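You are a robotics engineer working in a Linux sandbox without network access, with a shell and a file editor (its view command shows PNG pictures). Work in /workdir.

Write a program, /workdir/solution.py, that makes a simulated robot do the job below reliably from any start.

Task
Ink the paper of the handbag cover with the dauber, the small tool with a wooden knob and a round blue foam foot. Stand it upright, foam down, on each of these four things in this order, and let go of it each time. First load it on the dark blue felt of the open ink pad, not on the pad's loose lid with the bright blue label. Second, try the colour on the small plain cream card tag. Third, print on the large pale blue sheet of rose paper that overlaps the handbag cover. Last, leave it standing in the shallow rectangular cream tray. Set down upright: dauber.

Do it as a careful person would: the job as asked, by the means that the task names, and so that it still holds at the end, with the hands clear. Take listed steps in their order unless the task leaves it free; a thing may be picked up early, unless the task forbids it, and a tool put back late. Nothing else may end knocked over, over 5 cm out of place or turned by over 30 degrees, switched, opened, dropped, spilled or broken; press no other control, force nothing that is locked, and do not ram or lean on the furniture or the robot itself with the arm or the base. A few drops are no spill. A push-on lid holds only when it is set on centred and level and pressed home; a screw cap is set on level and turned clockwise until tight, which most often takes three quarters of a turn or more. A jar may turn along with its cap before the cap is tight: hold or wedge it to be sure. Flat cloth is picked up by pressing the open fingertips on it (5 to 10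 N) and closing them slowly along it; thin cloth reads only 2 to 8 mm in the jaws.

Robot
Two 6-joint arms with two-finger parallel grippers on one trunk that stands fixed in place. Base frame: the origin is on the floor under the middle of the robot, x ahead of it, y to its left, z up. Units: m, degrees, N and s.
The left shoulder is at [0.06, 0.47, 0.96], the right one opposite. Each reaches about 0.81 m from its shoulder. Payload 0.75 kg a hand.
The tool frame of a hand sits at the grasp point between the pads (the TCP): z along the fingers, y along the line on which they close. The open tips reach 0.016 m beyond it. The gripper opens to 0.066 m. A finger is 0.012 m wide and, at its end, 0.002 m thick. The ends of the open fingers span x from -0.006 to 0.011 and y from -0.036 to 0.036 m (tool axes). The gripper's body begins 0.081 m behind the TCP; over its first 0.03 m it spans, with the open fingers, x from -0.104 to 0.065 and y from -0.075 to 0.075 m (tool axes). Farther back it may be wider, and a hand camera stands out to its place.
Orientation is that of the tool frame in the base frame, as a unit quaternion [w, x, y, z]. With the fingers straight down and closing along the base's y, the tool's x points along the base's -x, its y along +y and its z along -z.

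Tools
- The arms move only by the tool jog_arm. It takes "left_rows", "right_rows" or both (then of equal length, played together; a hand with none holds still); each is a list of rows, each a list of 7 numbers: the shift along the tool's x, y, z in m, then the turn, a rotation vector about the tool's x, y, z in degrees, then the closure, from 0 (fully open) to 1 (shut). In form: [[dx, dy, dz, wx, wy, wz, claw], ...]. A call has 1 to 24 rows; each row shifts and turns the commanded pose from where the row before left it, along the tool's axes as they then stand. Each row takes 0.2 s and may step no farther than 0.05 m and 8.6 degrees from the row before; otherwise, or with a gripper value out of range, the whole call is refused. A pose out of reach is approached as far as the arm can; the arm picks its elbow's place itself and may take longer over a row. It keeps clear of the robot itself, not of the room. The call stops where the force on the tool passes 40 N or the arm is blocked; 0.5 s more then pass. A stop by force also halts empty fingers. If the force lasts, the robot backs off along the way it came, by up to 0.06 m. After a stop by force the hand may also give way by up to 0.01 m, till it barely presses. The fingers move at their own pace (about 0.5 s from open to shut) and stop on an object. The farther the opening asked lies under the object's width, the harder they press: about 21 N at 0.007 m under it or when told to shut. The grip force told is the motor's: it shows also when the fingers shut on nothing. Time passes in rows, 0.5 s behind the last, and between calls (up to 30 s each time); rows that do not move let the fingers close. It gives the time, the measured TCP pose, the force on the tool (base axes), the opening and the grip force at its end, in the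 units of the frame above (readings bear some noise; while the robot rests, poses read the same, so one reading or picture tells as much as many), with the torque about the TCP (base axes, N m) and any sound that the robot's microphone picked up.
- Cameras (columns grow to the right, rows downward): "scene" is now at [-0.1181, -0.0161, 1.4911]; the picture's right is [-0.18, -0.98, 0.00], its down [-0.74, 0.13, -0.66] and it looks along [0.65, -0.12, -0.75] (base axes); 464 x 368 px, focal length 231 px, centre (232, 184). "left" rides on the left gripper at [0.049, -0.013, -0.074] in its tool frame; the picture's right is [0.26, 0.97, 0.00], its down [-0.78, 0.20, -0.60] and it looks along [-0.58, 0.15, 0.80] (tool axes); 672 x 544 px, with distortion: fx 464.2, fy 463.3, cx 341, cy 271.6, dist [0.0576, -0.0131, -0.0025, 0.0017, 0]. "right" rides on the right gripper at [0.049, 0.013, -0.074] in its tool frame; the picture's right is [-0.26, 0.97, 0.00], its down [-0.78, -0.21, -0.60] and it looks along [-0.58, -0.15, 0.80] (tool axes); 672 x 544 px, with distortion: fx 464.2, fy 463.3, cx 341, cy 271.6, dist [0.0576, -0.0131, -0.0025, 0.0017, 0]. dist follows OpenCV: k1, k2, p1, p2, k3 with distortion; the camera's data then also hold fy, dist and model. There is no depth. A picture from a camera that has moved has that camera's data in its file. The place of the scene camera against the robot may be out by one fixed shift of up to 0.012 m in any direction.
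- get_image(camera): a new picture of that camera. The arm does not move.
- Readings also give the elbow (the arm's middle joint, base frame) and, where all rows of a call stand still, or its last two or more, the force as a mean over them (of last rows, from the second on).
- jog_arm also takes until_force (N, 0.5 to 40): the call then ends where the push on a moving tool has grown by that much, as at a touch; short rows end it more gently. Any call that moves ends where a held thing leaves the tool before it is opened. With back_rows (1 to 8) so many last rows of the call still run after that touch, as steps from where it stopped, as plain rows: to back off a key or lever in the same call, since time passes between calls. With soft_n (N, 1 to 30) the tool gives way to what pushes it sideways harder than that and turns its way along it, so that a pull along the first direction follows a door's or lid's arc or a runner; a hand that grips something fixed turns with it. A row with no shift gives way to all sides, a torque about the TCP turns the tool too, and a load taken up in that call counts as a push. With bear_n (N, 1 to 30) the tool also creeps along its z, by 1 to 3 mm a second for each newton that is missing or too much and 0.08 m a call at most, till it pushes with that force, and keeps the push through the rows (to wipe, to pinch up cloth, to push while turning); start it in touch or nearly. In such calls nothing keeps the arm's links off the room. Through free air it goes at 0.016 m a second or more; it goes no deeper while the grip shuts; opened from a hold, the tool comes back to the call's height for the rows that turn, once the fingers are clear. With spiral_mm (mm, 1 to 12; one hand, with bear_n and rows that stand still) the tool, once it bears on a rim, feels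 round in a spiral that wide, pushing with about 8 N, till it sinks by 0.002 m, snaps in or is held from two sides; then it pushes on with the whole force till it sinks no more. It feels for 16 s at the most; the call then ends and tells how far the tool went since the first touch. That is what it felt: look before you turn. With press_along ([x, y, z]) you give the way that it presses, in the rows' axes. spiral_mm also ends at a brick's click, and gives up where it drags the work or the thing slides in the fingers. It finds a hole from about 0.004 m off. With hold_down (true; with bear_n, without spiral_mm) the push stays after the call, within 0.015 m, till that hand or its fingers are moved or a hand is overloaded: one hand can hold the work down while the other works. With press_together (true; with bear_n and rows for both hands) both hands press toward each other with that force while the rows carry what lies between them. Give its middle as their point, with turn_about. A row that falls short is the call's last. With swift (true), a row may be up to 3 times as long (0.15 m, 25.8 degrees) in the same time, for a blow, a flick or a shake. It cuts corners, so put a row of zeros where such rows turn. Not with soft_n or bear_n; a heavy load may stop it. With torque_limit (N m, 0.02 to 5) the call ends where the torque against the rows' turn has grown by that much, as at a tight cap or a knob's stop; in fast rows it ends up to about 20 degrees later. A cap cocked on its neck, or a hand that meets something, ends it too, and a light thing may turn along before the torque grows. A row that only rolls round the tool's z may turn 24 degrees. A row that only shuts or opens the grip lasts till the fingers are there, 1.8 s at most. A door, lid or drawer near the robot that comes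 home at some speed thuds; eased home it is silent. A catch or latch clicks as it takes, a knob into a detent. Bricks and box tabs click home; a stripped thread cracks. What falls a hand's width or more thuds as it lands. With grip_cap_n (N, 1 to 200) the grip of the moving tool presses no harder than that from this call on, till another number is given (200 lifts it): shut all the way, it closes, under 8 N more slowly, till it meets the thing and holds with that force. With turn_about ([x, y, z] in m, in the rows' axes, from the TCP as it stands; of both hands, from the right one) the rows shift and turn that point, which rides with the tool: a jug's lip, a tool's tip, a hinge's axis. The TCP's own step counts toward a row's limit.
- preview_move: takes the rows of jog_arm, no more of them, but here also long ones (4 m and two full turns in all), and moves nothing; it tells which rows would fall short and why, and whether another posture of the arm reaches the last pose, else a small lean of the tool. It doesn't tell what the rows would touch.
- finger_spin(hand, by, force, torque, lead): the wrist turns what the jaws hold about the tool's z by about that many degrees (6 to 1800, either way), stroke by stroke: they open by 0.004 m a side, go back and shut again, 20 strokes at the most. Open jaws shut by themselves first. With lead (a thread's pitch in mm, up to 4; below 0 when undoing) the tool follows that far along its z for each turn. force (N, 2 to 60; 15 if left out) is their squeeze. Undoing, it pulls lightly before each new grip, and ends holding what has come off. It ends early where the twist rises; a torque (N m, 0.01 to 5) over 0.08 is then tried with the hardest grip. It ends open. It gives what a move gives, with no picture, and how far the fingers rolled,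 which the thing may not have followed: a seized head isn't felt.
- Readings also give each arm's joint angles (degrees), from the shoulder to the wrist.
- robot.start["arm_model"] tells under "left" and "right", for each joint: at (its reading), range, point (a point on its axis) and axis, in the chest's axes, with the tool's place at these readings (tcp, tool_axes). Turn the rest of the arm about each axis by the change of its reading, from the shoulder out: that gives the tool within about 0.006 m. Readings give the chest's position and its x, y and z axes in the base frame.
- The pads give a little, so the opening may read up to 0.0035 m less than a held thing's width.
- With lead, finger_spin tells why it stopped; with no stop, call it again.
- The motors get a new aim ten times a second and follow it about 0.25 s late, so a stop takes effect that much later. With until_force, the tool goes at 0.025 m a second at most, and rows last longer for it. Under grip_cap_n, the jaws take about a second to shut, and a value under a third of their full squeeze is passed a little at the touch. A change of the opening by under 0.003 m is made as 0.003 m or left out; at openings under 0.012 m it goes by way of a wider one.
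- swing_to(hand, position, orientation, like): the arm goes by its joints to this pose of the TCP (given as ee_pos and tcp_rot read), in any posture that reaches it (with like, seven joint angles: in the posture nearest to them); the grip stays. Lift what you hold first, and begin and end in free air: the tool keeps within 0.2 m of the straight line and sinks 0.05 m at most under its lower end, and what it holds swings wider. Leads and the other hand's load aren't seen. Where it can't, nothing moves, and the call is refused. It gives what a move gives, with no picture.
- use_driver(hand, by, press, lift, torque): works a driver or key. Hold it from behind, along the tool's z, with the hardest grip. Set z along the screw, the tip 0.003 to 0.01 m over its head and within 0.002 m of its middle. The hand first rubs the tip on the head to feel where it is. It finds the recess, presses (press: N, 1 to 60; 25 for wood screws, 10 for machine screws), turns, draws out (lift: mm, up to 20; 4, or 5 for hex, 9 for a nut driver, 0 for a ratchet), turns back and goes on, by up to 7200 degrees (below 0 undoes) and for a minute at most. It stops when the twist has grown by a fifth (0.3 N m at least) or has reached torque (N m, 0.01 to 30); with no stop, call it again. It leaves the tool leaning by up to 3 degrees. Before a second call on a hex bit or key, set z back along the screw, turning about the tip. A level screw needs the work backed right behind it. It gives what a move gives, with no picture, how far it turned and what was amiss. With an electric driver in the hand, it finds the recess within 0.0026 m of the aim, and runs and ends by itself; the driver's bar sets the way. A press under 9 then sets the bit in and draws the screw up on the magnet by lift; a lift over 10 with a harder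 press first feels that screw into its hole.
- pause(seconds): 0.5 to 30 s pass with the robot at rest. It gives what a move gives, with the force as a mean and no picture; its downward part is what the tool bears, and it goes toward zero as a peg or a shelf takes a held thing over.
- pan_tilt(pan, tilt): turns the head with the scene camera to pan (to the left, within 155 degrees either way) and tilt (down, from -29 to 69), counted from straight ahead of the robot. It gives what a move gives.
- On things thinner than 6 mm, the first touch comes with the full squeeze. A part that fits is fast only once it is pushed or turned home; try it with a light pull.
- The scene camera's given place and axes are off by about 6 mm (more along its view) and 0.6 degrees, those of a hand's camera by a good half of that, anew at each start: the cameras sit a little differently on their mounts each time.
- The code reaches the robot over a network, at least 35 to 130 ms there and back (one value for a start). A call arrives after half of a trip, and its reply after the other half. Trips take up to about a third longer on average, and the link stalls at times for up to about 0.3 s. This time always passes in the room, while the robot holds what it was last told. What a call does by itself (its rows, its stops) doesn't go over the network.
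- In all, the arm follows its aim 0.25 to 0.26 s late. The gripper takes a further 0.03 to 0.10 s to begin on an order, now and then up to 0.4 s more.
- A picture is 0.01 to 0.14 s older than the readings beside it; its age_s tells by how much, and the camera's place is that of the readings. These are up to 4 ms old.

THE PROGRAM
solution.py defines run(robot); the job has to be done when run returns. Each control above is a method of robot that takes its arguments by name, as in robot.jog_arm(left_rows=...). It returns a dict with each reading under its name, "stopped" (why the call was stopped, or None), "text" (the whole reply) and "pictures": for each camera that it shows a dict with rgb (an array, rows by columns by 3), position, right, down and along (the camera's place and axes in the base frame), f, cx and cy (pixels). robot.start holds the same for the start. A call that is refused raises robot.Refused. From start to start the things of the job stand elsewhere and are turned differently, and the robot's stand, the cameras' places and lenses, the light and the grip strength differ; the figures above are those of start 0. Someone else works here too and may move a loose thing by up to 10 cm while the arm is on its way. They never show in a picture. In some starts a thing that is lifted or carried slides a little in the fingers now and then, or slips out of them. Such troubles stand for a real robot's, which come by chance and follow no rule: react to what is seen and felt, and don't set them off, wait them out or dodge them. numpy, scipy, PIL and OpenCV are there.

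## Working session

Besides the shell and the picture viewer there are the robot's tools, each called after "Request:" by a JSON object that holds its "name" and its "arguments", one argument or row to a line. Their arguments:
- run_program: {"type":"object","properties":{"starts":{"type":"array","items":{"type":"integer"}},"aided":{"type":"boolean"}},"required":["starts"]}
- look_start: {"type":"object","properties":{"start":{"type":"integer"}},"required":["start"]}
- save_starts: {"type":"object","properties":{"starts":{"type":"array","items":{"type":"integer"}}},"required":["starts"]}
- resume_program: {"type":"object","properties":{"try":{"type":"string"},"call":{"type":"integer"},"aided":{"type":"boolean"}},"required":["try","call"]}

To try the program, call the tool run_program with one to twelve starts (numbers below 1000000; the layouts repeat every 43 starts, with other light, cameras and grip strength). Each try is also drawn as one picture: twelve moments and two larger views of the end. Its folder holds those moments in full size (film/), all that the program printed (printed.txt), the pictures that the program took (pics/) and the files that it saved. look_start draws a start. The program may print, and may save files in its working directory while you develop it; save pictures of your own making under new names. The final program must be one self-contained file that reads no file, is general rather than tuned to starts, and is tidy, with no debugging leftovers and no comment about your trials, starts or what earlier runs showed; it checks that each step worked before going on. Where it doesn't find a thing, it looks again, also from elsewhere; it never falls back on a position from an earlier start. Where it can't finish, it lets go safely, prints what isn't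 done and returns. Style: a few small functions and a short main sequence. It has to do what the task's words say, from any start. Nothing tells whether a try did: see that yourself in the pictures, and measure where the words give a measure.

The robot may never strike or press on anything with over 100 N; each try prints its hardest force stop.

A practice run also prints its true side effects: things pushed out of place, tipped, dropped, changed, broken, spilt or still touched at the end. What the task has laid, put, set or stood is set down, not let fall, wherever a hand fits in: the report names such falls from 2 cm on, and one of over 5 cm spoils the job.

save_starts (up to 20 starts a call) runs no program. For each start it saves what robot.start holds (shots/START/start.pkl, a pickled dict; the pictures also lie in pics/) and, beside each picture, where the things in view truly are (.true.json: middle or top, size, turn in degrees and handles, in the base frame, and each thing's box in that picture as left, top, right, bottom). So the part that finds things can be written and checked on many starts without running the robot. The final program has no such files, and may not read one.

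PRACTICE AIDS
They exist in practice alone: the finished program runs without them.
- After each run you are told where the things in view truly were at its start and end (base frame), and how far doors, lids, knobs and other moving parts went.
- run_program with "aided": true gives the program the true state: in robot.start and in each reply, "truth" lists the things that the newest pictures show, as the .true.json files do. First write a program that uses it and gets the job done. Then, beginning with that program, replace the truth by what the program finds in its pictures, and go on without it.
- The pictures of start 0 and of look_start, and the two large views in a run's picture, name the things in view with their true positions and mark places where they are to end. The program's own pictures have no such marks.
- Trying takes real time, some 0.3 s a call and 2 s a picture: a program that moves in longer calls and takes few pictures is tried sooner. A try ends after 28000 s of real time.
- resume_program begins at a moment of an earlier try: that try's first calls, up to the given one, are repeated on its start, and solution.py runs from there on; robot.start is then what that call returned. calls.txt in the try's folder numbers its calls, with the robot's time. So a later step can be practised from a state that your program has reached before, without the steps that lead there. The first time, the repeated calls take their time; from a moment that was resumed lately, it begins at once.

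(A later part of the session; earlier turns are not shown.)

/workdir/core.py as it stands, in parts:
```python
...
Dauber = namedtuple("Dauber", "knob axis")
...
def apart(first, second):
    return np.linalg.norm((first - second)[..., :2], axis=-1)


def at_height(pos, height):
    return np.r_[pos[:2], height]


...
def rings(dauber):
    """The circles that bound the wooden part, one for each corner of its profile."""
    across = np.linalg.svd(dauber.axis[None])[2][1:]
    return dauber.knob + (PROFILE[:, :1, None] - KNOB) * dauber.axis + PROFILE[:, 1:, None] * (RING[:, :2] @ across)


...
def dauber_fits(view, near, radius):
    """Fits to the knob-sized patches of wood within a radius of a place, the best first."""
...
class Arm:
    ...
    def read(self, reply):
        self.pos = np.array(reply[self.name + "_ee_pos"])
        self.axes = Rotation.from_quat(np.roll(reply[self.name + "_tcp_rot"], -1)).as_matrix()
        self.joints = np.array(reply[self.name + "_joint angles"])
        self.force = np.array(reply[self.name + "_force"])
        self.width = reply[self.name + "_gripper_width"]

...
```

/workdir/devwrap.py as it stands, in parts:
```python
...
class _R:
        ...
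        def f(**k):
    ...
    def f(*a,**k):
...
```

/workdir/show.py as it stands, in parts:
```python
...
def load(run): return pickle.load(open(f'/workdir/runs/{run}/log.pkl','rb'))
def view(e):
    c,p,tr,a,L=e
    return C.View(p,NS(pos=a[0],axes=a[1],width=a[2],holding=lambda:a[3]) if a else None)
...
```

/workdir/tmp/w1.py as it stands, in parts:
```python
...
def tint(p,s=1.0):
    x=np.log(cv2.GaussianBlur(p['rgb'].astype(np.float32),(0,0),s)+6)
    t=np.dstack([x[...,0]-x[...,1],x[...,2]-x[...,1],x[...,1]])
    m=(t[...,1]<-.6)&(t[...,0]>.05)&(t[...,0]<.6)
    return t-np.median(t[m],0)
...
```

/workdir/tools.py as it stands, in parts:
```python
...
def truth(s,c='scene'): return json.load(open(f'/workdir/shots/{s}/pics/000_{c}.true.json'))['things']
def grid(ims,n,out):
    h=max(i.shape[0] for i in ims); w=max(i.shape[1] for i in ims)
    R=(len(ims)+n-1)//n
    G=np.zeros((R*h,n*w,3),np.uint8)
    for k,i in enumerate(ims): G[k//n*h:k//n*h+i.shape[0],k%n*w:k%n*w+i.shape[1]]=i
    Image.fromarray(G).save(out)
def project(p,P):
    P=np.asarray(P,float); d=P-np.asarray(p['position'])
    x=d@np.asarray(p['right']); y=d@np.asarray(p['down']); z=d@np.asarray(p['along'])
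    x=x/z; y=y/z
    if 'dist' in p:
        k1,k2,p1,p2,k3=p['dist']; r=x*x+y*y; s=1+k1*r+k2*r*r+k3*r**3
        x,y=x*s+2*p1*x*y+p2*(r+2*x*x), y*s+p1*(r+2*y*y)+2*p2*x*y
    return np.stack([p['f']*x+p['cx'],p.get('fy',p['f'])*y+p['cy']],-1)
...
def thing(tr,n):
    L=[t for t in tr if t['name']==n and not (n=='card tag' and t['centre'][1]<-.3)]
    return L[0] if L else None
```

```bash
cd /workdir && grep -n -A40 "carry.*tag" runs/011_start18/out.txt | cut -c1-150 | head -34; echo; grep -A14 "try_step  paper" runs/011_start19/out.txt | cut -c1-150 | head -24; for s in 20 25 26; do echo; grep -m1 -B9 ">> recover" runs/011_start$s/out.txt | cut -c1-130; done
```

```text
76:  65.0 >> carry  right 35 tag
77-  66.9    right move (318 4 848) at (320 7 854) err (1 4 6) F [12.2 14.7 -5.7] w 0.0185 [-0.1  0.2  0.1  0.   2.6  0.6]
78-  66.9 PIC 11 right true dauber 
79-  66.9    find_spot  tag (322 54 750) 0.140 -> [(204 100 750) 4.608 0.722]
80-  68.9    right move (230 50 848) at (231 48 846) err (1 -3 -2) F [ -5.5 -12.6   2.9] w 0.0185 [-0.3 -0.   0.1  0.   2.6  1.3]
81-  68.9 PIC 12 right true dauber 
82-  68.9    find_spot  tag (204 100 750) 0.140 -> [(106 108 750) 4.608 0.728]
83-  70.2    right move (230 60 848) at (231 62 848) err (1 2 0) F [ -8. -14.   3.] w 0.0185 [-0.3  0.1  0.1  0.3  2.6  1.1]
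84-  70.2 PIC 13 right true dauber 
85-  70.2    find_spot  tag (106 108 750) 0.140 -> [(202 125 750) 3.211 0.600]
86-  71.7    right move (230 75 848) at (229 76 848) err (-1 0 0) F [ 7.1 12.1 -5.5] w 0.0185 [-0.4  0.1  0.1  0.3  2.6  1.1]
87-  71.7 PIC 14 right true dauber 
88-  71.7    find_spot  tag (202 125 750) 0.140 -> [(204 143 750) 4.747 0.664]
89-  71.7 >> line_up  right 35 tag [(204 143 750) 4.747 0.664]
90-  73.9    right move (206 143 848) at (202 145 846) err (-4 1 -2) F [ -7.  -21.3   0.5] w 0.0185 [-0.1  0.2  0.1  0.3  2.6  1.3]
91-  73.9 PIC 15 right true dauber 
92-  73.9    find_spot  tag (204 143 750) 0.015 -1 4.747 -> None
93-  73.9 >> recover 
94-  76.1    left grip 0.050 at (363 522 999) err  F [ 2.   1.4 -2.7] w 0.0502 
95-  76.9    left move (363 522 999) at (363 522 999) err (0 0 0) F [-2.6 -0.6 -4.3] w 0.0502 [-0.5 -0.1  0.   0.3  1.8  0.9]
96-  78.5    right move (202 146 848) at (202 146 848) err (0 1 -1) F [ 4.1 10.7 -6.4] w 0.0185 [-0.1  0.2  0.1  0.3  2.6  1.3]
97-  78.5 >> rest  right 35
98-  78.5 >> scene 
99-  78.5 PIC 16 scene true dauber 
100-  78.5 Traceback (most recent call last):
101-  File "solution.py", line 547, in run
102-    if job.try_step(todo[0]):
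103-       ~~~~~~~~~~~~^^^^^^^^^
104-  File "solution.py", line 595, in f
105-    r=g(*a,**k)
106-  File "solution.py", line 519, in try_step
107-    self.set_down(arm, lean, self.line_up(arm, lean, name, spot))
108-                             ~~~~~~~~~~~~^^^^^^^^^^^^^^^^^^^^^^^
109-  File "solution.py", line 595, in f

  87.4 >> try_step  paper
  87.4 >> plan  paper
  91.2    right move (360 -520 1000) at (363 -517 1004) err (3 3 4) F [-8.5  6.2 -4.7] w 0.0504 [-0.  -0.5  0.2  1.2  2.5  1. ]
  91.2 >> pick  left 35
  92.6    left grip 0.050 at (361 518 1000) err  F [0.1 2.3 0.2] w 0.05 
  96.0    left move (335 -23 920) at (337 -21 919) err (1 2 -1) F [-9.2 13.8 -0.5] w 0.05 [-0.3 -0.1  0.   0.9  1.3  1.4]
  97.1    left move (335 -23 891) at (336 -22 888) err (0 1 -3) F [1.9 0.1 6.4] w 0.05 [-0.3  0.2  0.   0.9  1.3  1.4]
  97.1 PIC 15 left true dauber 
  97.1    dauber_fits  (338 -49 794) 0.150 -> [0.671 [(337 -46 803) (50 -18 999)]] [0.039 [(346 40 790) (31 56 998)]]
  97.1 >> recover 
  99.5    left grip 0.050 at (335 -22 887) err  F [1.2 0.1 5.7] w 0.05 
 100.8    left move (335 -22 920) at (334 -23 912) err (-1 -1 -8) F [ 1.9  0.1 -9.3] w 0.05 [-0.3  0.2  0.   0.9  2.2  1.5]
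 102.9    right grip 0.050 at (363 -519 1005) err  F [-3.5  4.6 -1.2] w 0.0504 
 103.7    right move (363 -519 1005) at (363 -519 1005) err (0 0 0) F [-4.3  3.1 -1.1] w 0.0504 [-0.  -0.5  0.2  1.2  2.5  1. ]
 103.7 >> try_step  paper
 103.7 >> locate_dauber 
 107.4    left move (360 520 1000) at (364 528 1005) err (4 8 5) F [-8.9 -5.8 -4.2] w 0.05 [-0.3  0.4  0.  -0.   2.2  0.2]
 107.4 >> scene 
 107.4 PIC 16 scene true dauber 
 107.4    dauber_fits  (300 0 803) 0.520 -> [0.626 [(560 -132 804) (8 241 971)]] [0.560 [(672 -368 804) (96 97 991)]]
 110.7    right grip 0.066 at (363 -519 1005) err  F [-4.9  4.9 -1.3] w 0.066 
 113.2    right move (513 -197 960) at (507 -200 956) err (-6 -3 -4) F [-11.3  -6.    0.2] w 0.066 [-0.1 -1.3  0.2  1.2  2.5  2.8]
 113.2 PIC 17 right true dauber 
 113.2    dauber_fits  (560 -132 803) 0.200 -> [0.213 [(484 -96 804) (97 -53 994)]] [0.118 [(626 -184 796) (-36 -4 999)]]

  59.3 PIC 11 right true dauber 
  59.3    find_spot  tag (331 152 750) 0.140 -> [(325 165 750) 3.211 0.404]
  59.3 >> line_up  right 35 tag [(325 165 750) 3.211 0.404]
  61.4    right move (325 163 848) at (326 165 846) err (1 2 -2) F [-12.7 -26.8   1.7] w 0.02 [-0.2  0.9 -0.4  0.1  2.6  0.2]
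  61.4 PIC 12 right true dauber 
  61.4    find_spot  tag (325 165 750) 0.015 -1 3.211 -> [(323 165 750) 3.211 -0.042]
  62.5    right move (323 163 828) at (323 161 828) err (-0 -1 0) F [3.4 6.3 5.2] w 0.02 [-0.2  0.7 -0.3  0.1  2.6  0.2]
  62.5 PIC 13 right true dauber 
  62.5    find_spot  tag (323 165 750) 0.015 -1 3.211 -> None
  62.5 >> recover 

  29.5    right move (554 -235 848) at (553 -232 849) err (-1 3 1) F [16.8  6.  -7.8] w 0.0191 [-0.5  0.  -0.4 -0.   2.6  0.5]
  29.5 >> carry  right 35 pad
  32.3    right move (387 -35 848) at (384 -37 844) err (-3 -2 -4) F [-12.2 -11.6   3.9] w 0.0191 [-0.4  0.2 -0.4 -0.   2.6  1. ]
  32.3 PIC 5 right true dauber 
  32.3    find_spot  pad (398 13 762) 0.140 -> [(402 -10 762) 1.676 0.333]
  32.3 >> line_up  right 35 pad [(402 -10 762) 1.676 0.333]
  33.9    right move (403 -12 848) at (403 -11 848) err (-0 1 0) F [-12.8 -14.5   1.5] w 0.0191 [-0.4  0.2 -0.4 -0.   2.6  0.8]
  33.9 PIC 6 right true dauber 
  33.9    find_spot  pad (402 -10 762) 0.015 -1 1.676 -> None
  33.9 >> recover 

  58.8 PIC 11 right true dauber 
  58.8    find_spot  tag (287 89 750) 0.140 -> [(188 124 750) 4.747 0.877]
  60.3    right move (230 75 848) at (230 74 848) err (0 -0 -0) F [ -6.9 -14.4   2. ] w 0.0229 [-0.2  0.5 -0.2  0.2  2.5  0.7]
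  60.3 PIC 12 right true dauber 
  60.3    find_spot  tag (188 124 750) 0.140 -> [(192 143 750) 4.887 0.804]
  60.3 >> line_up  right 35 tag [(192 143 750) 4.887 0.804]
  62.5    right move (190 144 848) at (189 143 849) err (-1 -1 1) F [ -5.1 -19.6   1.4] w 0.0229 [-0.1  0.2 -0.2  0.2  2.5  1.3]
  62.5 PIC 13 right true dauber 
  62.5    find_spot  tag (192 143 750) 0.015 -1 4.887 -> None
  62.5 >> recover 
```

```bash
cd /workdir && python show.py 011_start18:11,12,14,15 011_start26:11,12,13,0 011_start20:11,12,13,0 011_start25:5,6 011_start19:14,15
```

```text
(no output)
```

View /workdir/tmp/a.png

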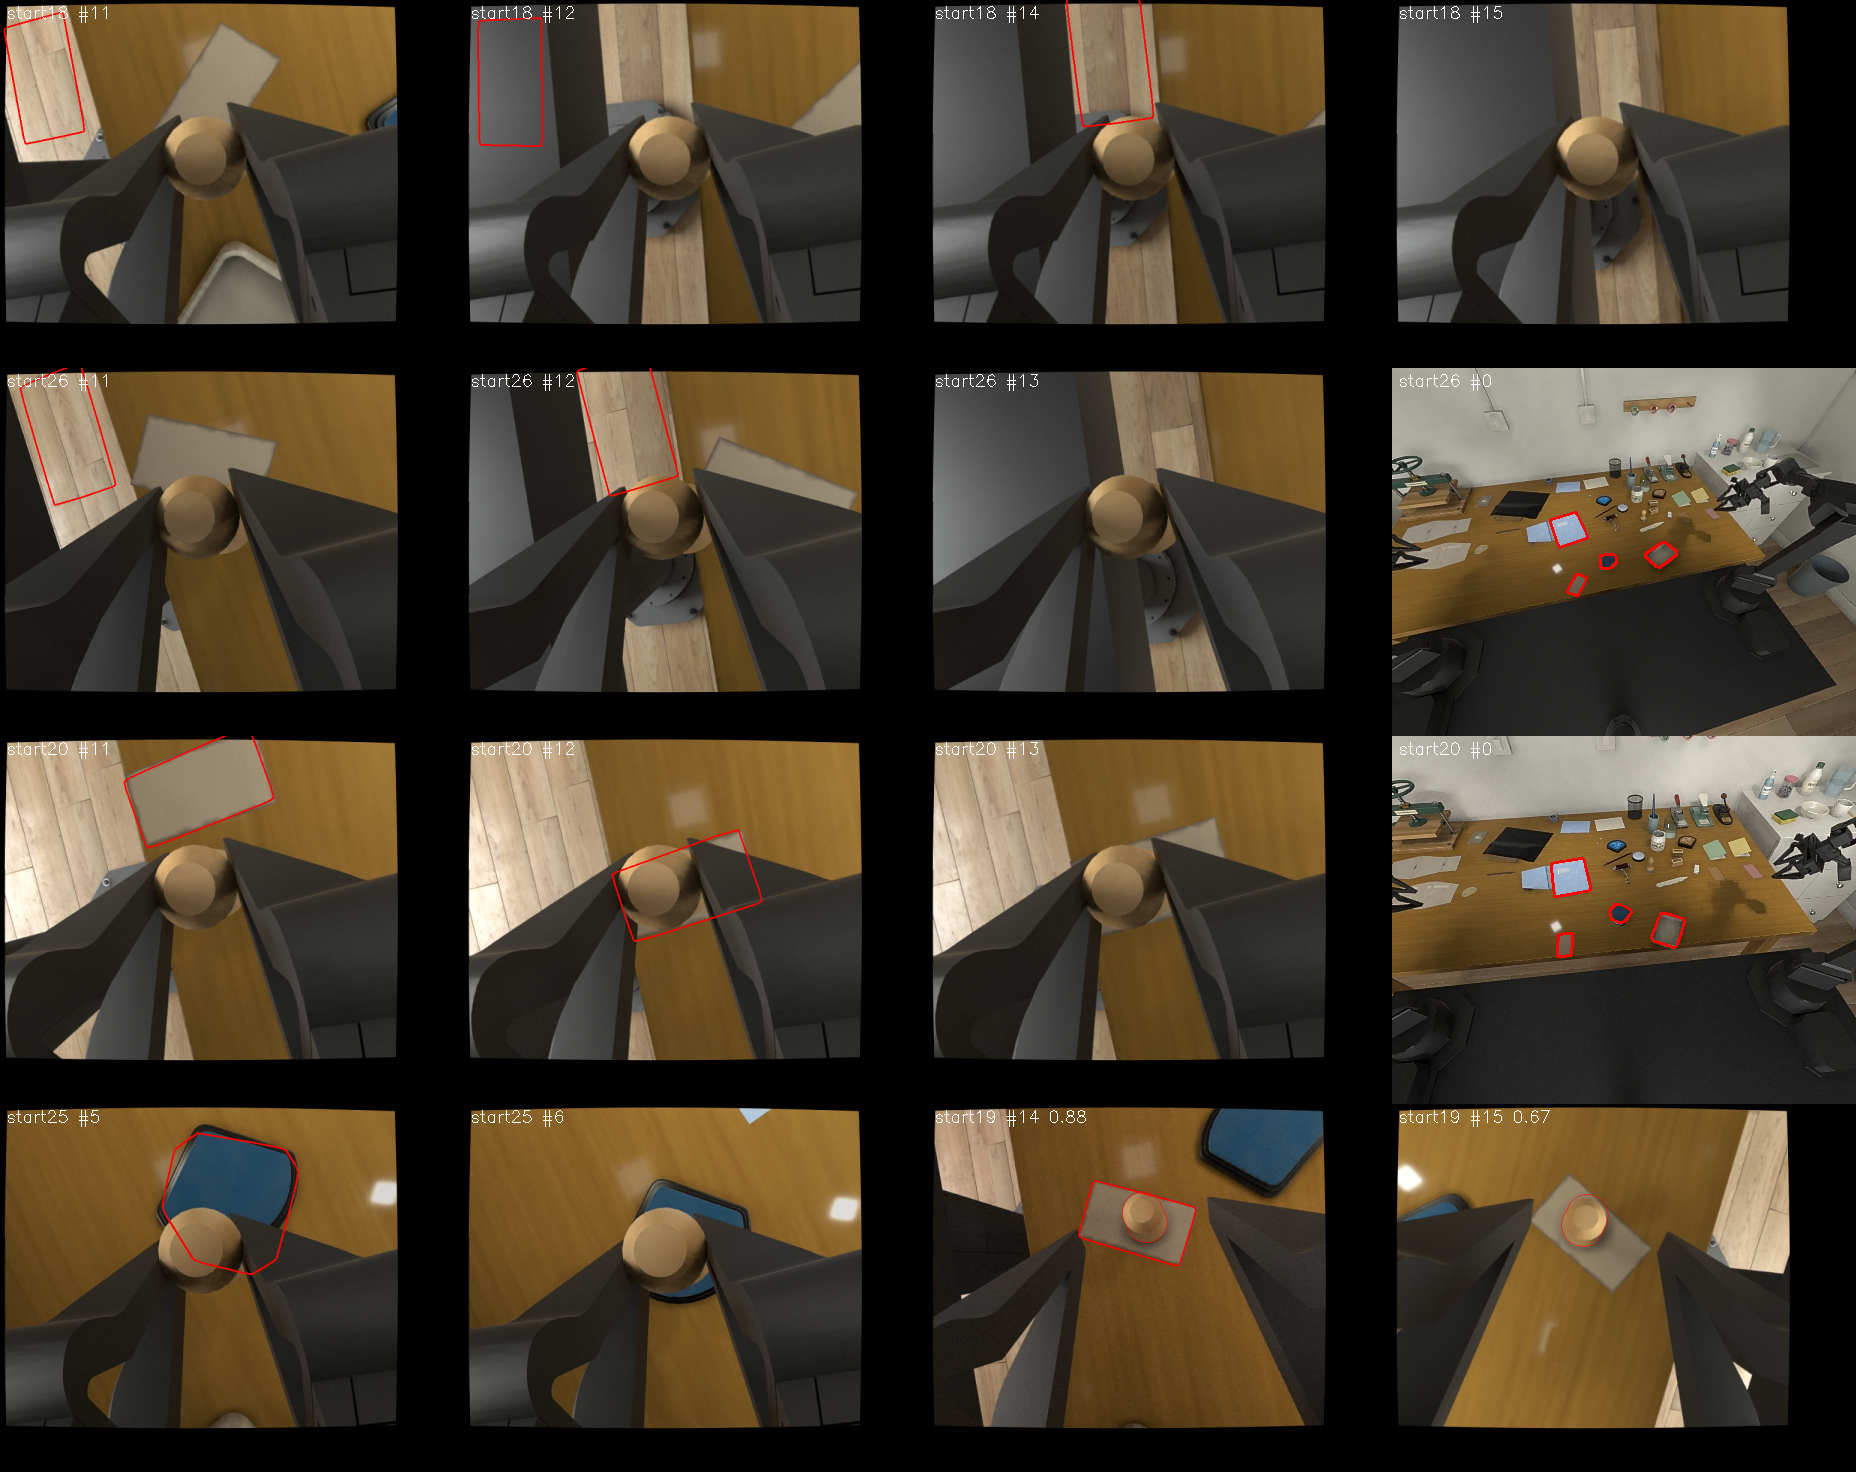

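```bash
cd /workdir && python - <<'E'
import glob,numpy as np,show,core as C
rows=[]
for d in sorted(glob.glob('runs/011*')):
    run=d.split('/')[-1]; s=''
    for i,e in enumerate(show.load(run)):
        for n,ar,r in e[4]:
            if n=='dauber_fits' and e[0]!='scene': s+=' %d:%.2f'%(i,r[0][0]) if r and (r[0][0]<.85 and r[0][0]>.4) else ''
    print(run,s)
L=show.load('011_start19')
import cv2
from tools import grid
ims=[]
for i in (14,15):
    v=show.view(L[i]); ims+= [show.und(L[i][1]), np.dstack([np.clip(v.tint[...,2]*300,0,255)]*3).astype(np.uint8), np.dstack([np.clip(-v.tint[...,0]*600+60,0,255)]*3).astype(np.uint8)]
    d=C.Dauber(*[x for x in L[i][4] if x[0]=='dauber_fits'][0][2][0][1]); u=v.project(d.knob).astype(int)
    print(np.round(v.tint[u[1],u[0]-70:u[0]+71:10].T,2))
grid([im[60:330,180:480] for im in ims],3,'tmp/a.png')
E
```

```text
011_start18 
011_start19  2:0.69 15:0.67 18:0.49 20:0.46 23:0.41 26:0.51 27:0.53 28:0.68 36:0.48 38:0.44
011_start20  22:0.73
011_start21 
011_start22  24:0.79
011_start23  18:0.80
011_start24  25:0.85
011_start25 
011_start26 
011_start27  25:0.80
011_start28  25:0.82
011_start29  26:0.81
[[-0.19 -0.18 -0.18 -0.2  -0.11 -0.12 -0.11 -0.12 -0.1  -0.03 -0.03 -0.17
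  -0.19 -0.21 -0.2 ]
 [ 0.35  0.31  0.34  0.35  0.7   0.6   0.56  0.52  0.48  0.28  0.29  0.35
   0.41  0.48  0.47]
 [ 0.62  0.6   0.63  0.6   0.45  0.46  0.45  0.4   0.4   0.31  0.31  0.59
   0.61  0.61  0.61]]
[[-0.19 -0.19 -0.19 -0.15 -0.04 -0.08 -0.09 -0.1  -0.11 -0.11 -0.12 -0.18
  -0.08  0.02  0.02]
 [ 0.36  0.35  0.31  0.28  0.26  0.35  0.38  0.43  0.45  0.6   0.56  0.08
  -0.23 -0.23 -0.2 ]
 [ 0.6   0.6   0.6   0.54  0.3   0.36  0.37  0.39  0.4   0.44  0.48  0.6
   0.4  -0.03 -0.  ]]
```

View /workdir/tmp/a.png

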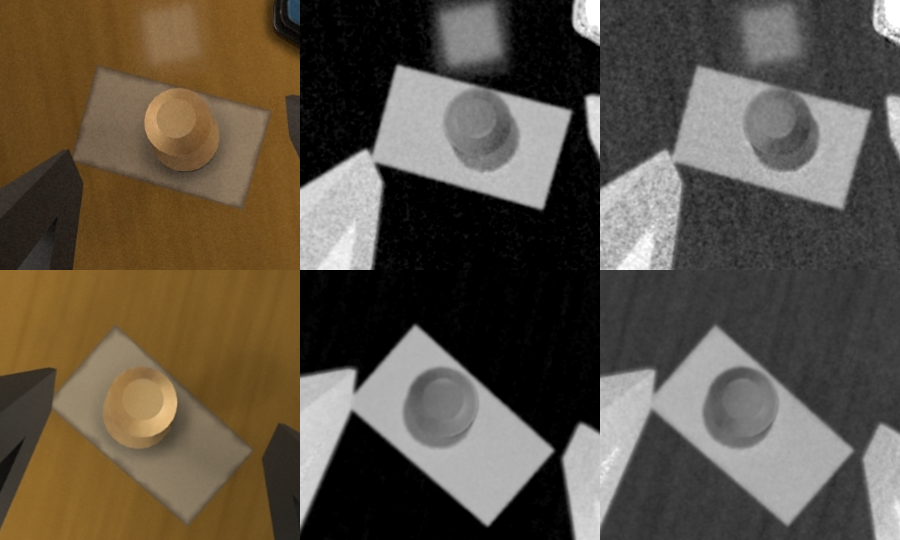

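```bash
cd /workdir && python show.py 011_start19:2,28,27,26 011_start20:22 011_start22:24 011_start23:18 011_start29:26; cat tmp/t_d3.py | head -40
```

```text
import sys,time; sys.path.insert(0,'/workdir'); sys.path.insert(0,'/workdir/tmp')
from tools import *
import vision as V
items=[(f'd{d[0]}.{d[1]}',d[4],d[5]) for d in dataset() if d[2]=='scene' and d[1] in(0,1)]+[(s,start(s)['pictures']['scene'],truth(s)) for s in range(10,30)]
for s,p,tr in items:
    d=thing(tr,'ink dauber')
    if d is None: continue
    T=np.array(d['centre'])+[0,0,.02]; t=time.time()
    v=V.View(p); w=V.woodness(v)
    S=V.seeds(v,w,np.array([.3,0,.803]),.52,20)
    fits=[V.fit_dauber(v,w,V.Dauber(k,V.UP)) for k in S]
    o=np.argsort([-f[0] for f in fits])[:4]
    print(s,len(S),' '.join('%.2f(#%d %dmm)'%(fits[i][0],i,1000*np.linalg.norm((fits[i][1].knob-T)[:2])) for i in o),round(time.time()-t,1))
```

View /workdir/tmp/a.png

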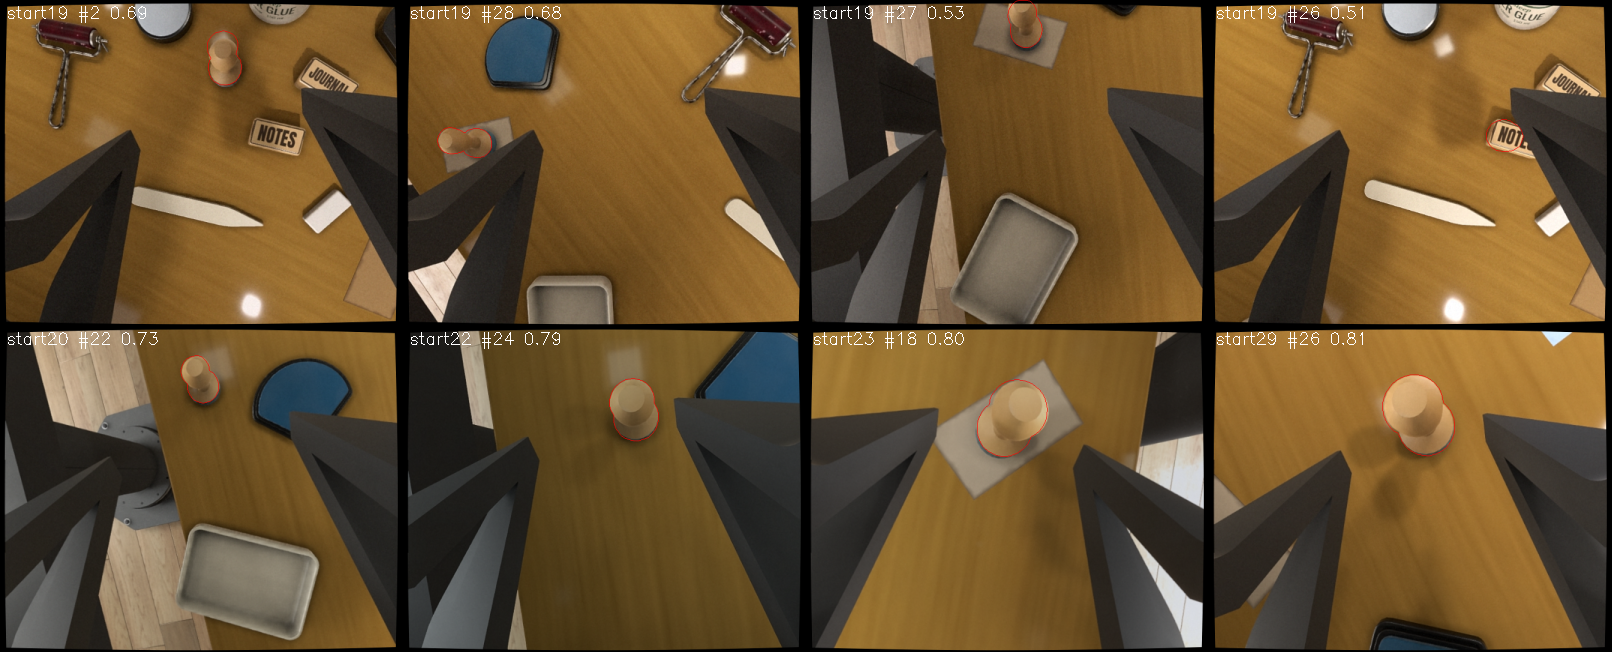

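```bash
cd /workdir && cat > tmp/cache_d.py <<'E'
import sys,glob,pickle; sys.path.insert(0,'/workdir')
import numpy as np, core as C, show
from tools import thing,dataset
from multiprocessing import Pool
import cv2; cv2.setNumThreads(1)
def one(run):
    out=[]; L=show.load(run); 
    for i,e in enumerate(L):
        if e[0]=='scene' or e[3] is None or e[3][3]: continue
        calls=[x for x in e[4] if x[0]=='dauber_fits']
        if not calls: continue
        ar,r=calls[0][1],calls[0][2]
        T=None
        if e[2]:
            t=thing(e[2],'ink dauber'); T=np.array(t['centre'])+[0,0,.02] if t and t['tilt']<10 else None
            if t and t['tilt']>=10: continue
        elif run=='011_start19' and i>14: T=np.array([.336,-.049,.803])
        elif r and r[0][0]>.65: T=r[0][1][0]
        v=show.view(e); near=C.at_height(e[3][0],ar[0][2]); 
        F=C.dauber_fits(v,near,.25)+C.dauber_fits(v,*ar)[:1]
        good=[f for f in F if T is not None and C.apart(f[1].knob,T)<.025]; bad=[f for f in F if T is None or C.apart(f[1].knob,T)>=.04]
        out.append((run,i,[tuple(max(good,key=lambda f:f[0])[1])] if good else [],[tuple(f[1]) for f in bad if f[0]>.1][:5]))
    return out
if __name__=='__main__':
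    runs=[d.split('/')[-1] for p in sys.argv[1:] for d in sorted(glob.glob('/workdir/runs/'+p))]
    R=sum(Pool(2).map(one,runs),[]); pickle.dump(R,open('/workdir/tmp/fits.pkl','wb')); print(len(R),sum(len(r[2]) for r in R),sum(len(r[3]) for r in R))
E
time python tmp/cache_d.py '010_*' '011_*'
```

```text
248 228 214
real	1m3.640s
user	2m5.030s
sys	0m0.636s
```

```bash
cd /workdir && cat > tmp/t_q.py <<'E'
import sys,pickle,os; sys.path.insert(0,'/workdir')
import numpy as np, cv2, core as C, show
def prep():
    P=[]; cache={}
    for run,i,good,bad in pickle.load(open('/workdir/tmp/fits.pkl','rb')):
        if run not in cache: cache={run:show.load(run)}
        v=show.view(cache[run][i])
        for lab,ds in((1,good),(0,bad)):
            for d in ds:
                d=C.Dauber(*d); middle=d.knob-.015*d.axis; zoom=np.linalg.norm(middle-v.origin)/v.focal/.0004; shift=128-zoom*v.project(middle)
                W=lambda im,b:cv2.warpAffine(im.astype(np.float32),np.c_[zoom*np.eye(2),shift],(256,256),borderValue=b)
                mask=np.zeros((256,256),np.uint8); px=((zoom*v.project(C.rings(d))+shift)*16).astype(np.int32)
                for k in range(len(px)-1): cv2.fillConvexPoly(mask,cv2.convexHull(px[k:k+2].reshape(-1,2)),1,shift=4)
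                P.append((lab,run,i,zoom,W(v.unlike_wood,.4).astype(np.float16),W(v.tint,0).astype(np.float16),mask,W(v.hidden,1)>.5,d))
    return P
if not os.path.exists('/workdir/tmp/patches.pkl') or len(sys.argv)>1: pickle.dump(prep(),open('/workdir/tmp/patches.pkl','wb'))
P=pickle.load(open('/workdir/tmp/patches.pkl','rb'))
R={}
for lab,run,i,zoom,patch,tint,mask,hid,d in P:
    patch=patch.astype(np.float32); tint=tint.astype(np.float32)
    blur=max(3,1.5*zoom); rim=mask>cv2.erode(mask,None)
    if not rim.any(): continue
    out=-np.array(np.gradient(cv2.GaussianBlur(mask.astype(np.float32),(0,0),2)))[:,rim]; out/=np.hypot(*out)+1e-6
    def rise(im,s=3):
        g=np.array(np.gradient(cv2.GaussianBlur(im,(0,0),blur/s)))[:,rim]; return (g*out).sum(0)*blur,np.hypot(*g)*blur
    u,um=rise(patch); l,lm=rise(tint[...,1]); b,bm=rise(tint[...,2]); fill=(patch[mask>0]<.19).mean()
    tilt=.01*(np.hypot(*d.axis[:2])/.07)**2
    V={'old':np.clip(u/.1,0,1).mean()*fill-tilt,
       'u.06':np.clip(u/.06,0,1).mean()*fill-tilt,
       'u.06f2':np.clip(u/.06,0,1).mean()*fill**2-tilt,
       'u.04f2':np.clip(u/.04,0,1).mean()*fill**2-tilt,
       'al.04f2':(np.clip(u/.04,0,1)*(u>.8*um)).mean()*fill**2-tilt,
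       'al.03f2':(np.clip(u/.03,0,1)*(u>.85*um)).mean()*fill**2-tilt,
       'al.03f1':(np.clip(u/.03,0,1)*(u>.85*um)).mean()*fill-tilt,
       'al.03f1.9':(np.clip(u/.03,0,1)*(u>.92*um)).mean()*fill-tilt,
       'bin':((u>.025)&(u>.9*um)).mean()*fill-tilt,
       'binb':((abs(b)>.03)&(abs(b)>.9*bm)).mean()*fill-tilt,
       'binbl':(((u>.025)&(u>.9*um))|((-l>.05)&(-l>.95*lm))).mean()*fill-tilt,
       'binbl2':(((u>.025)&(u>.95*um))|((-l>.05)&(-l>.97*lm))).mean()*fill-tilt,
    }
    for k,q in V.items(): R.setdefault(k,[[],[]])[lab].append((q,run[4:],i))
for k,(bad,good) in R.items():
    print(k.ljust(10),'true',' '.join('%.2f'%q[0] for q in sorted(good)[:9]),' false',' '.join('%.2f'%q[0] for q in sorted(bad)[::-1][:7]))
print([q[1:] for q in sorted(R['bin'][1])[:9]],[q[1:] for q in sorted(R['bin'][0])[::-1][:6]])
E
python tmp/t_q.py
```

```text
old        true 0.55 0.68 0.68 0.73 0.77 0.78 0.79 0.79 0.80  false 0.50 0.50 0.49 0.49 0.49 0.48 0.48
u.06       true 0.62 0.77 0.77 0.82 0.82 0.82 0.83 0.83 0.83  false 0.67 0.66 0.66 0.61 0.56 0.54 0.54
u.06f2     true 0.58 0.71 0.74 0.79 0.81 0.81 0.81 0.82 0.82  false 0.61 0.60 0.59 0.54 0.52 0.51 0.48
u.04f2     true 0.61 0.74 0.78 0.80 0.83 0.83 0.83 0.84 0.84  false 0.73 0.71 0.70 0.67 0.57 0.54 0.54
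al.04f2    true 0.56 0.68 0.74 0.78 0.79 0.81 0.82 0.82 0.83  false 0.70 0.69 0.69 0.59 0.51 0.49 0.47
al.03f2    true 0.54 0.65 0.74 0.77 0.79 0.81 0.82 0.82 0.82  false 0.66 0.66 0.66 0.57 0.47 0.47 0.45
al.03f1    true 0.58 0.71 0.77 0.80 0.82 0.82 0.83 0.84 0.84  false 0.74 0.73 0.72 0.64 0.57 0.55 0.55
al.03f1.9  true 0.56 0.61 0.74 0.79 0.80 0.80 0.80 0.81 0.82  false 0.60 0.60 0.59 0.52 0.46 0.45 0.45
bin        true 0.54 0.65 0.72 0.79 0.80 0.80 0.81 0.82 0.82  false 0.64 0.64 0.64 0.53 0.49 0.48 0.46
binb       true 0.61 0.66 0.71 0.79 0.82 0.83 0.83 0.84 0.84  false 0.65 0.64 0.61 0.50 0.50 0.50 0.50
binbl      true 0.55 0.71 0.81 0.85 0.88 0.90 0.90 0.91 0.91  false 0.64 0.64 0.64 0.53 0.49 0.49 0.48
binbl2     true 0.52 0.63 0.78 0.82 0.86 0.86 0.87 0.87 0.88  false 0.53 0.50 0.49 0.48 0.45 0.43 0.43
[('start19', 27), ('start19', 2), ('start19', 28), ('start13', 33), ('start16', 2), ('start29', 26), ('start11', 24), ('start22', 24), ('start28', 25)] [('start19', 36), ('start26', 15), ('start19', 36), ('start26', 20), ('start20', 23), ('start29', 9)]
```

```bash
cd /workdir && python - <<'E'
s=open('tmp/t_q.py').read()
s=s.replace("    }\n","""    }
    def ed(r,m,th,p): return np.clip(r/th,0,1)*np.clip(r/(m+1e-6),0,1)**p
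    for p in (4,8,12):
        for t1,t2 in ((.04,.08),(.06,.12),(.04,.15)):
            V[f's{p} {t1} {t2}']=np.maximum(ed(u,um,t1,p),ed(-l,lm,t2,p)).mean()*fill-tilt
""").replace("k.ljust(10)","k.ljust(14)")
open('tmp/t_q.py','w').write(s)
E
python tmp/t_q.py | tail -11
```

```text
binbl2         true 0.52 0.63 0.78 0.82 0.86 0.86 0.87 0.87 0.88  false 0.53 0.50 0.49 0.48 0.45 0.43 0.43
s4 0.04 0.08   true 0.60 0.74 0.81 0.87 0.88 0.89 0.91 0.91 0.91  false 0.67 0.66 0.65 0.59 0.53 0.53 0.51
s4 0.06 0.12   true 0.58 0.72 0.79 0.84 0.88 0.88 0.88 0.90 0.90  false 0.56 0.56 0.54 0.52 0.52 0.50 0.49
s4 0.04 0.15   true 0.59 0.73 0.80 0.84 0.88 0.88 0.90 0.90 0.90  false 0.65 0.65 0.65 0.59 0.52 0.51 0.51
s8 0.04 0.08   true 0.55 0.67 0.78 0.83 0.85 0.86 0.87 0.88 0.88  false 0.58 0.57 0.56 0.51 0.47 0.46 0.45
s8 0.06 0.12   true 0.53 0.65 0.76 0.81 0.85 0.85 0.86 0.87 0.88  false 0.48 0.47 0.47 0.46 0.45 0.44 0.44
s8 0.04 0.15   true 0.54 0.66 0.77 0.80 0.85 0.85 0.87 0.88 0.88  false 0.56 0.56 0.55 0.51 0.46 0.45 0.44
s12 0.04 0.08  true 0.52 0.63 0.75 0.81 0.83 0.84 0.85 0.86 0.87  false 0.52 0.51 0.49 0.46 0.44 0.42 0.42
s12 0.06 0.12  true 0.50 0.61 0.73 0.79 0.83 0.83 0.84 0.84 0.86  false 0.43 0.42 0.42 0.41 0.41 0.41 0.41
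s12 0.04 0.15  true 0.51 0.61 0.75 0.78 0.82 0.83 0.84 0.86 0.86  false 0.50 0.49 0.49 0.46 0.43 0.42 0.41
[('start19', 27), ('start19', 2), ('start19', 28), ('start13', 33), ('start16', 2), ('start29', 26), ('start11', 24), ('start22', 24), ('start28', 25)] [('start19', 36), ('start26', 15), ('start19', 36), ('start26', 20), ('start20', 23), ('start29', 9)]
```

```bash
cd /workdir && python - <<'E'
import glob,re,numpy as np
from tools import *
for d in sorted(glob.glob('runs/011*')):
    s=int(d.split('start')[1]); T=thing(truth(s),'ink dauber'); o=open(d+'/out.txt').read()
    g=re.findall(r'grip 0 at \((\S+) (\S+) (\S+)\).* w (\S+)',o)
    touch=re.findall(r'lower_to_touch (\S+) at \(\S+ \S+ (\S+)\).*F \[\s*\S+\s+\S+\s+(\S+?)\s*\] w (\S+)',o)
    print(s,np.round(np.array(g[0][:3],float)-np.array(T['centre'])*1000-[0,0,20]) if T else None,[x[3][3:] for x in g],[(int(b)-round(float(a)*1000),f,w[3:]) for a,b,f,w in touch],'STOP' if 'STOPPED' in o else '', 'SOUND' if 'SOUND' in o else '')
E
```

```text
18 [  4.  -5. -10.] ['182', '185'] [(-6, '10.', '182')]  
19 [ 5. -6. -6.] ['198', '194'] [(-10, '12.', '193'), (-10, '11.2', '194')]  
20 [0. 2. 1.] ['202', '2', '229', '205'] [(0, '10.7', '202'), (-3, '11.8', '2'), (1, '10.7', '227')]  
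21 [-2.  0.  3.] ['219', '218', '206', '203', '227'] [(0, '11.6', '211'), (-1, '12.3', '202'), (0, '10.1', '202'), (-1, '11.3', '205'), (-3, '13.5', '197')]  
22 [4. 3. 5.] ['205', '194', '197', '192', '205'] [(8, '11.4', '205'), (-9, '12.6', '192'), (-6, '10.8', '192'), (-11, '11.8', '192'), (4, '16.3', '2')]  
23 [3. 0. 1.] ['198', '221', '222', '198', '202'] [(-2, '13.4', '198'), (-2, '12.2', '214'), (4, '11.1', '222'), (-5, '11.7', '198'), (-3, '14.8', '198')]  
24 [ 0. -1. -2.] ['204', '204', '207', '198', '204'] [(-2, '12.5', '201'), (5, '12.5', '204'), (-1, '11.6', '204'), (-2, '10.', '198'), (-1, '11.7', '204')]  
25 [ -1.  -2. -11.] ['191', '176', '183'] [(-14, '10.2', '191'), (-15, '11.7', '176')]  
26 [-8.  8.  4.] ['232', '229', '229', '229'] [(2, '11.1', '23'), (0, '13.6', '229'), (1, '12.7', '229')]  
27 [1. 0. 4.] ['227', '227', '196', '199', '227'] [(2, '12.3', '224'), (3, '10.9', '227'), (-3, '10.1', '199'), (-6, '13.7', '196'), (6, '14.1', '224')]  
28 [ -4.   1. -12.] ['191', '188', '211', '205', '191'] [(-22, '13.1', '168'), (-10, '10.6', '185'), (4, '11.4', '205'), (1, '13.6', '205'), (-16, '17.3', '175')]  
29 [-2. 10. -2.] ['219', '224', '204', '195', '23'] [(-2, '15.5', '218'), (-4, '11.3', '221'), (-8, '13.3', '204'), (-16, '11.2', '194'), (-2, '15.9', '204')]  
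```

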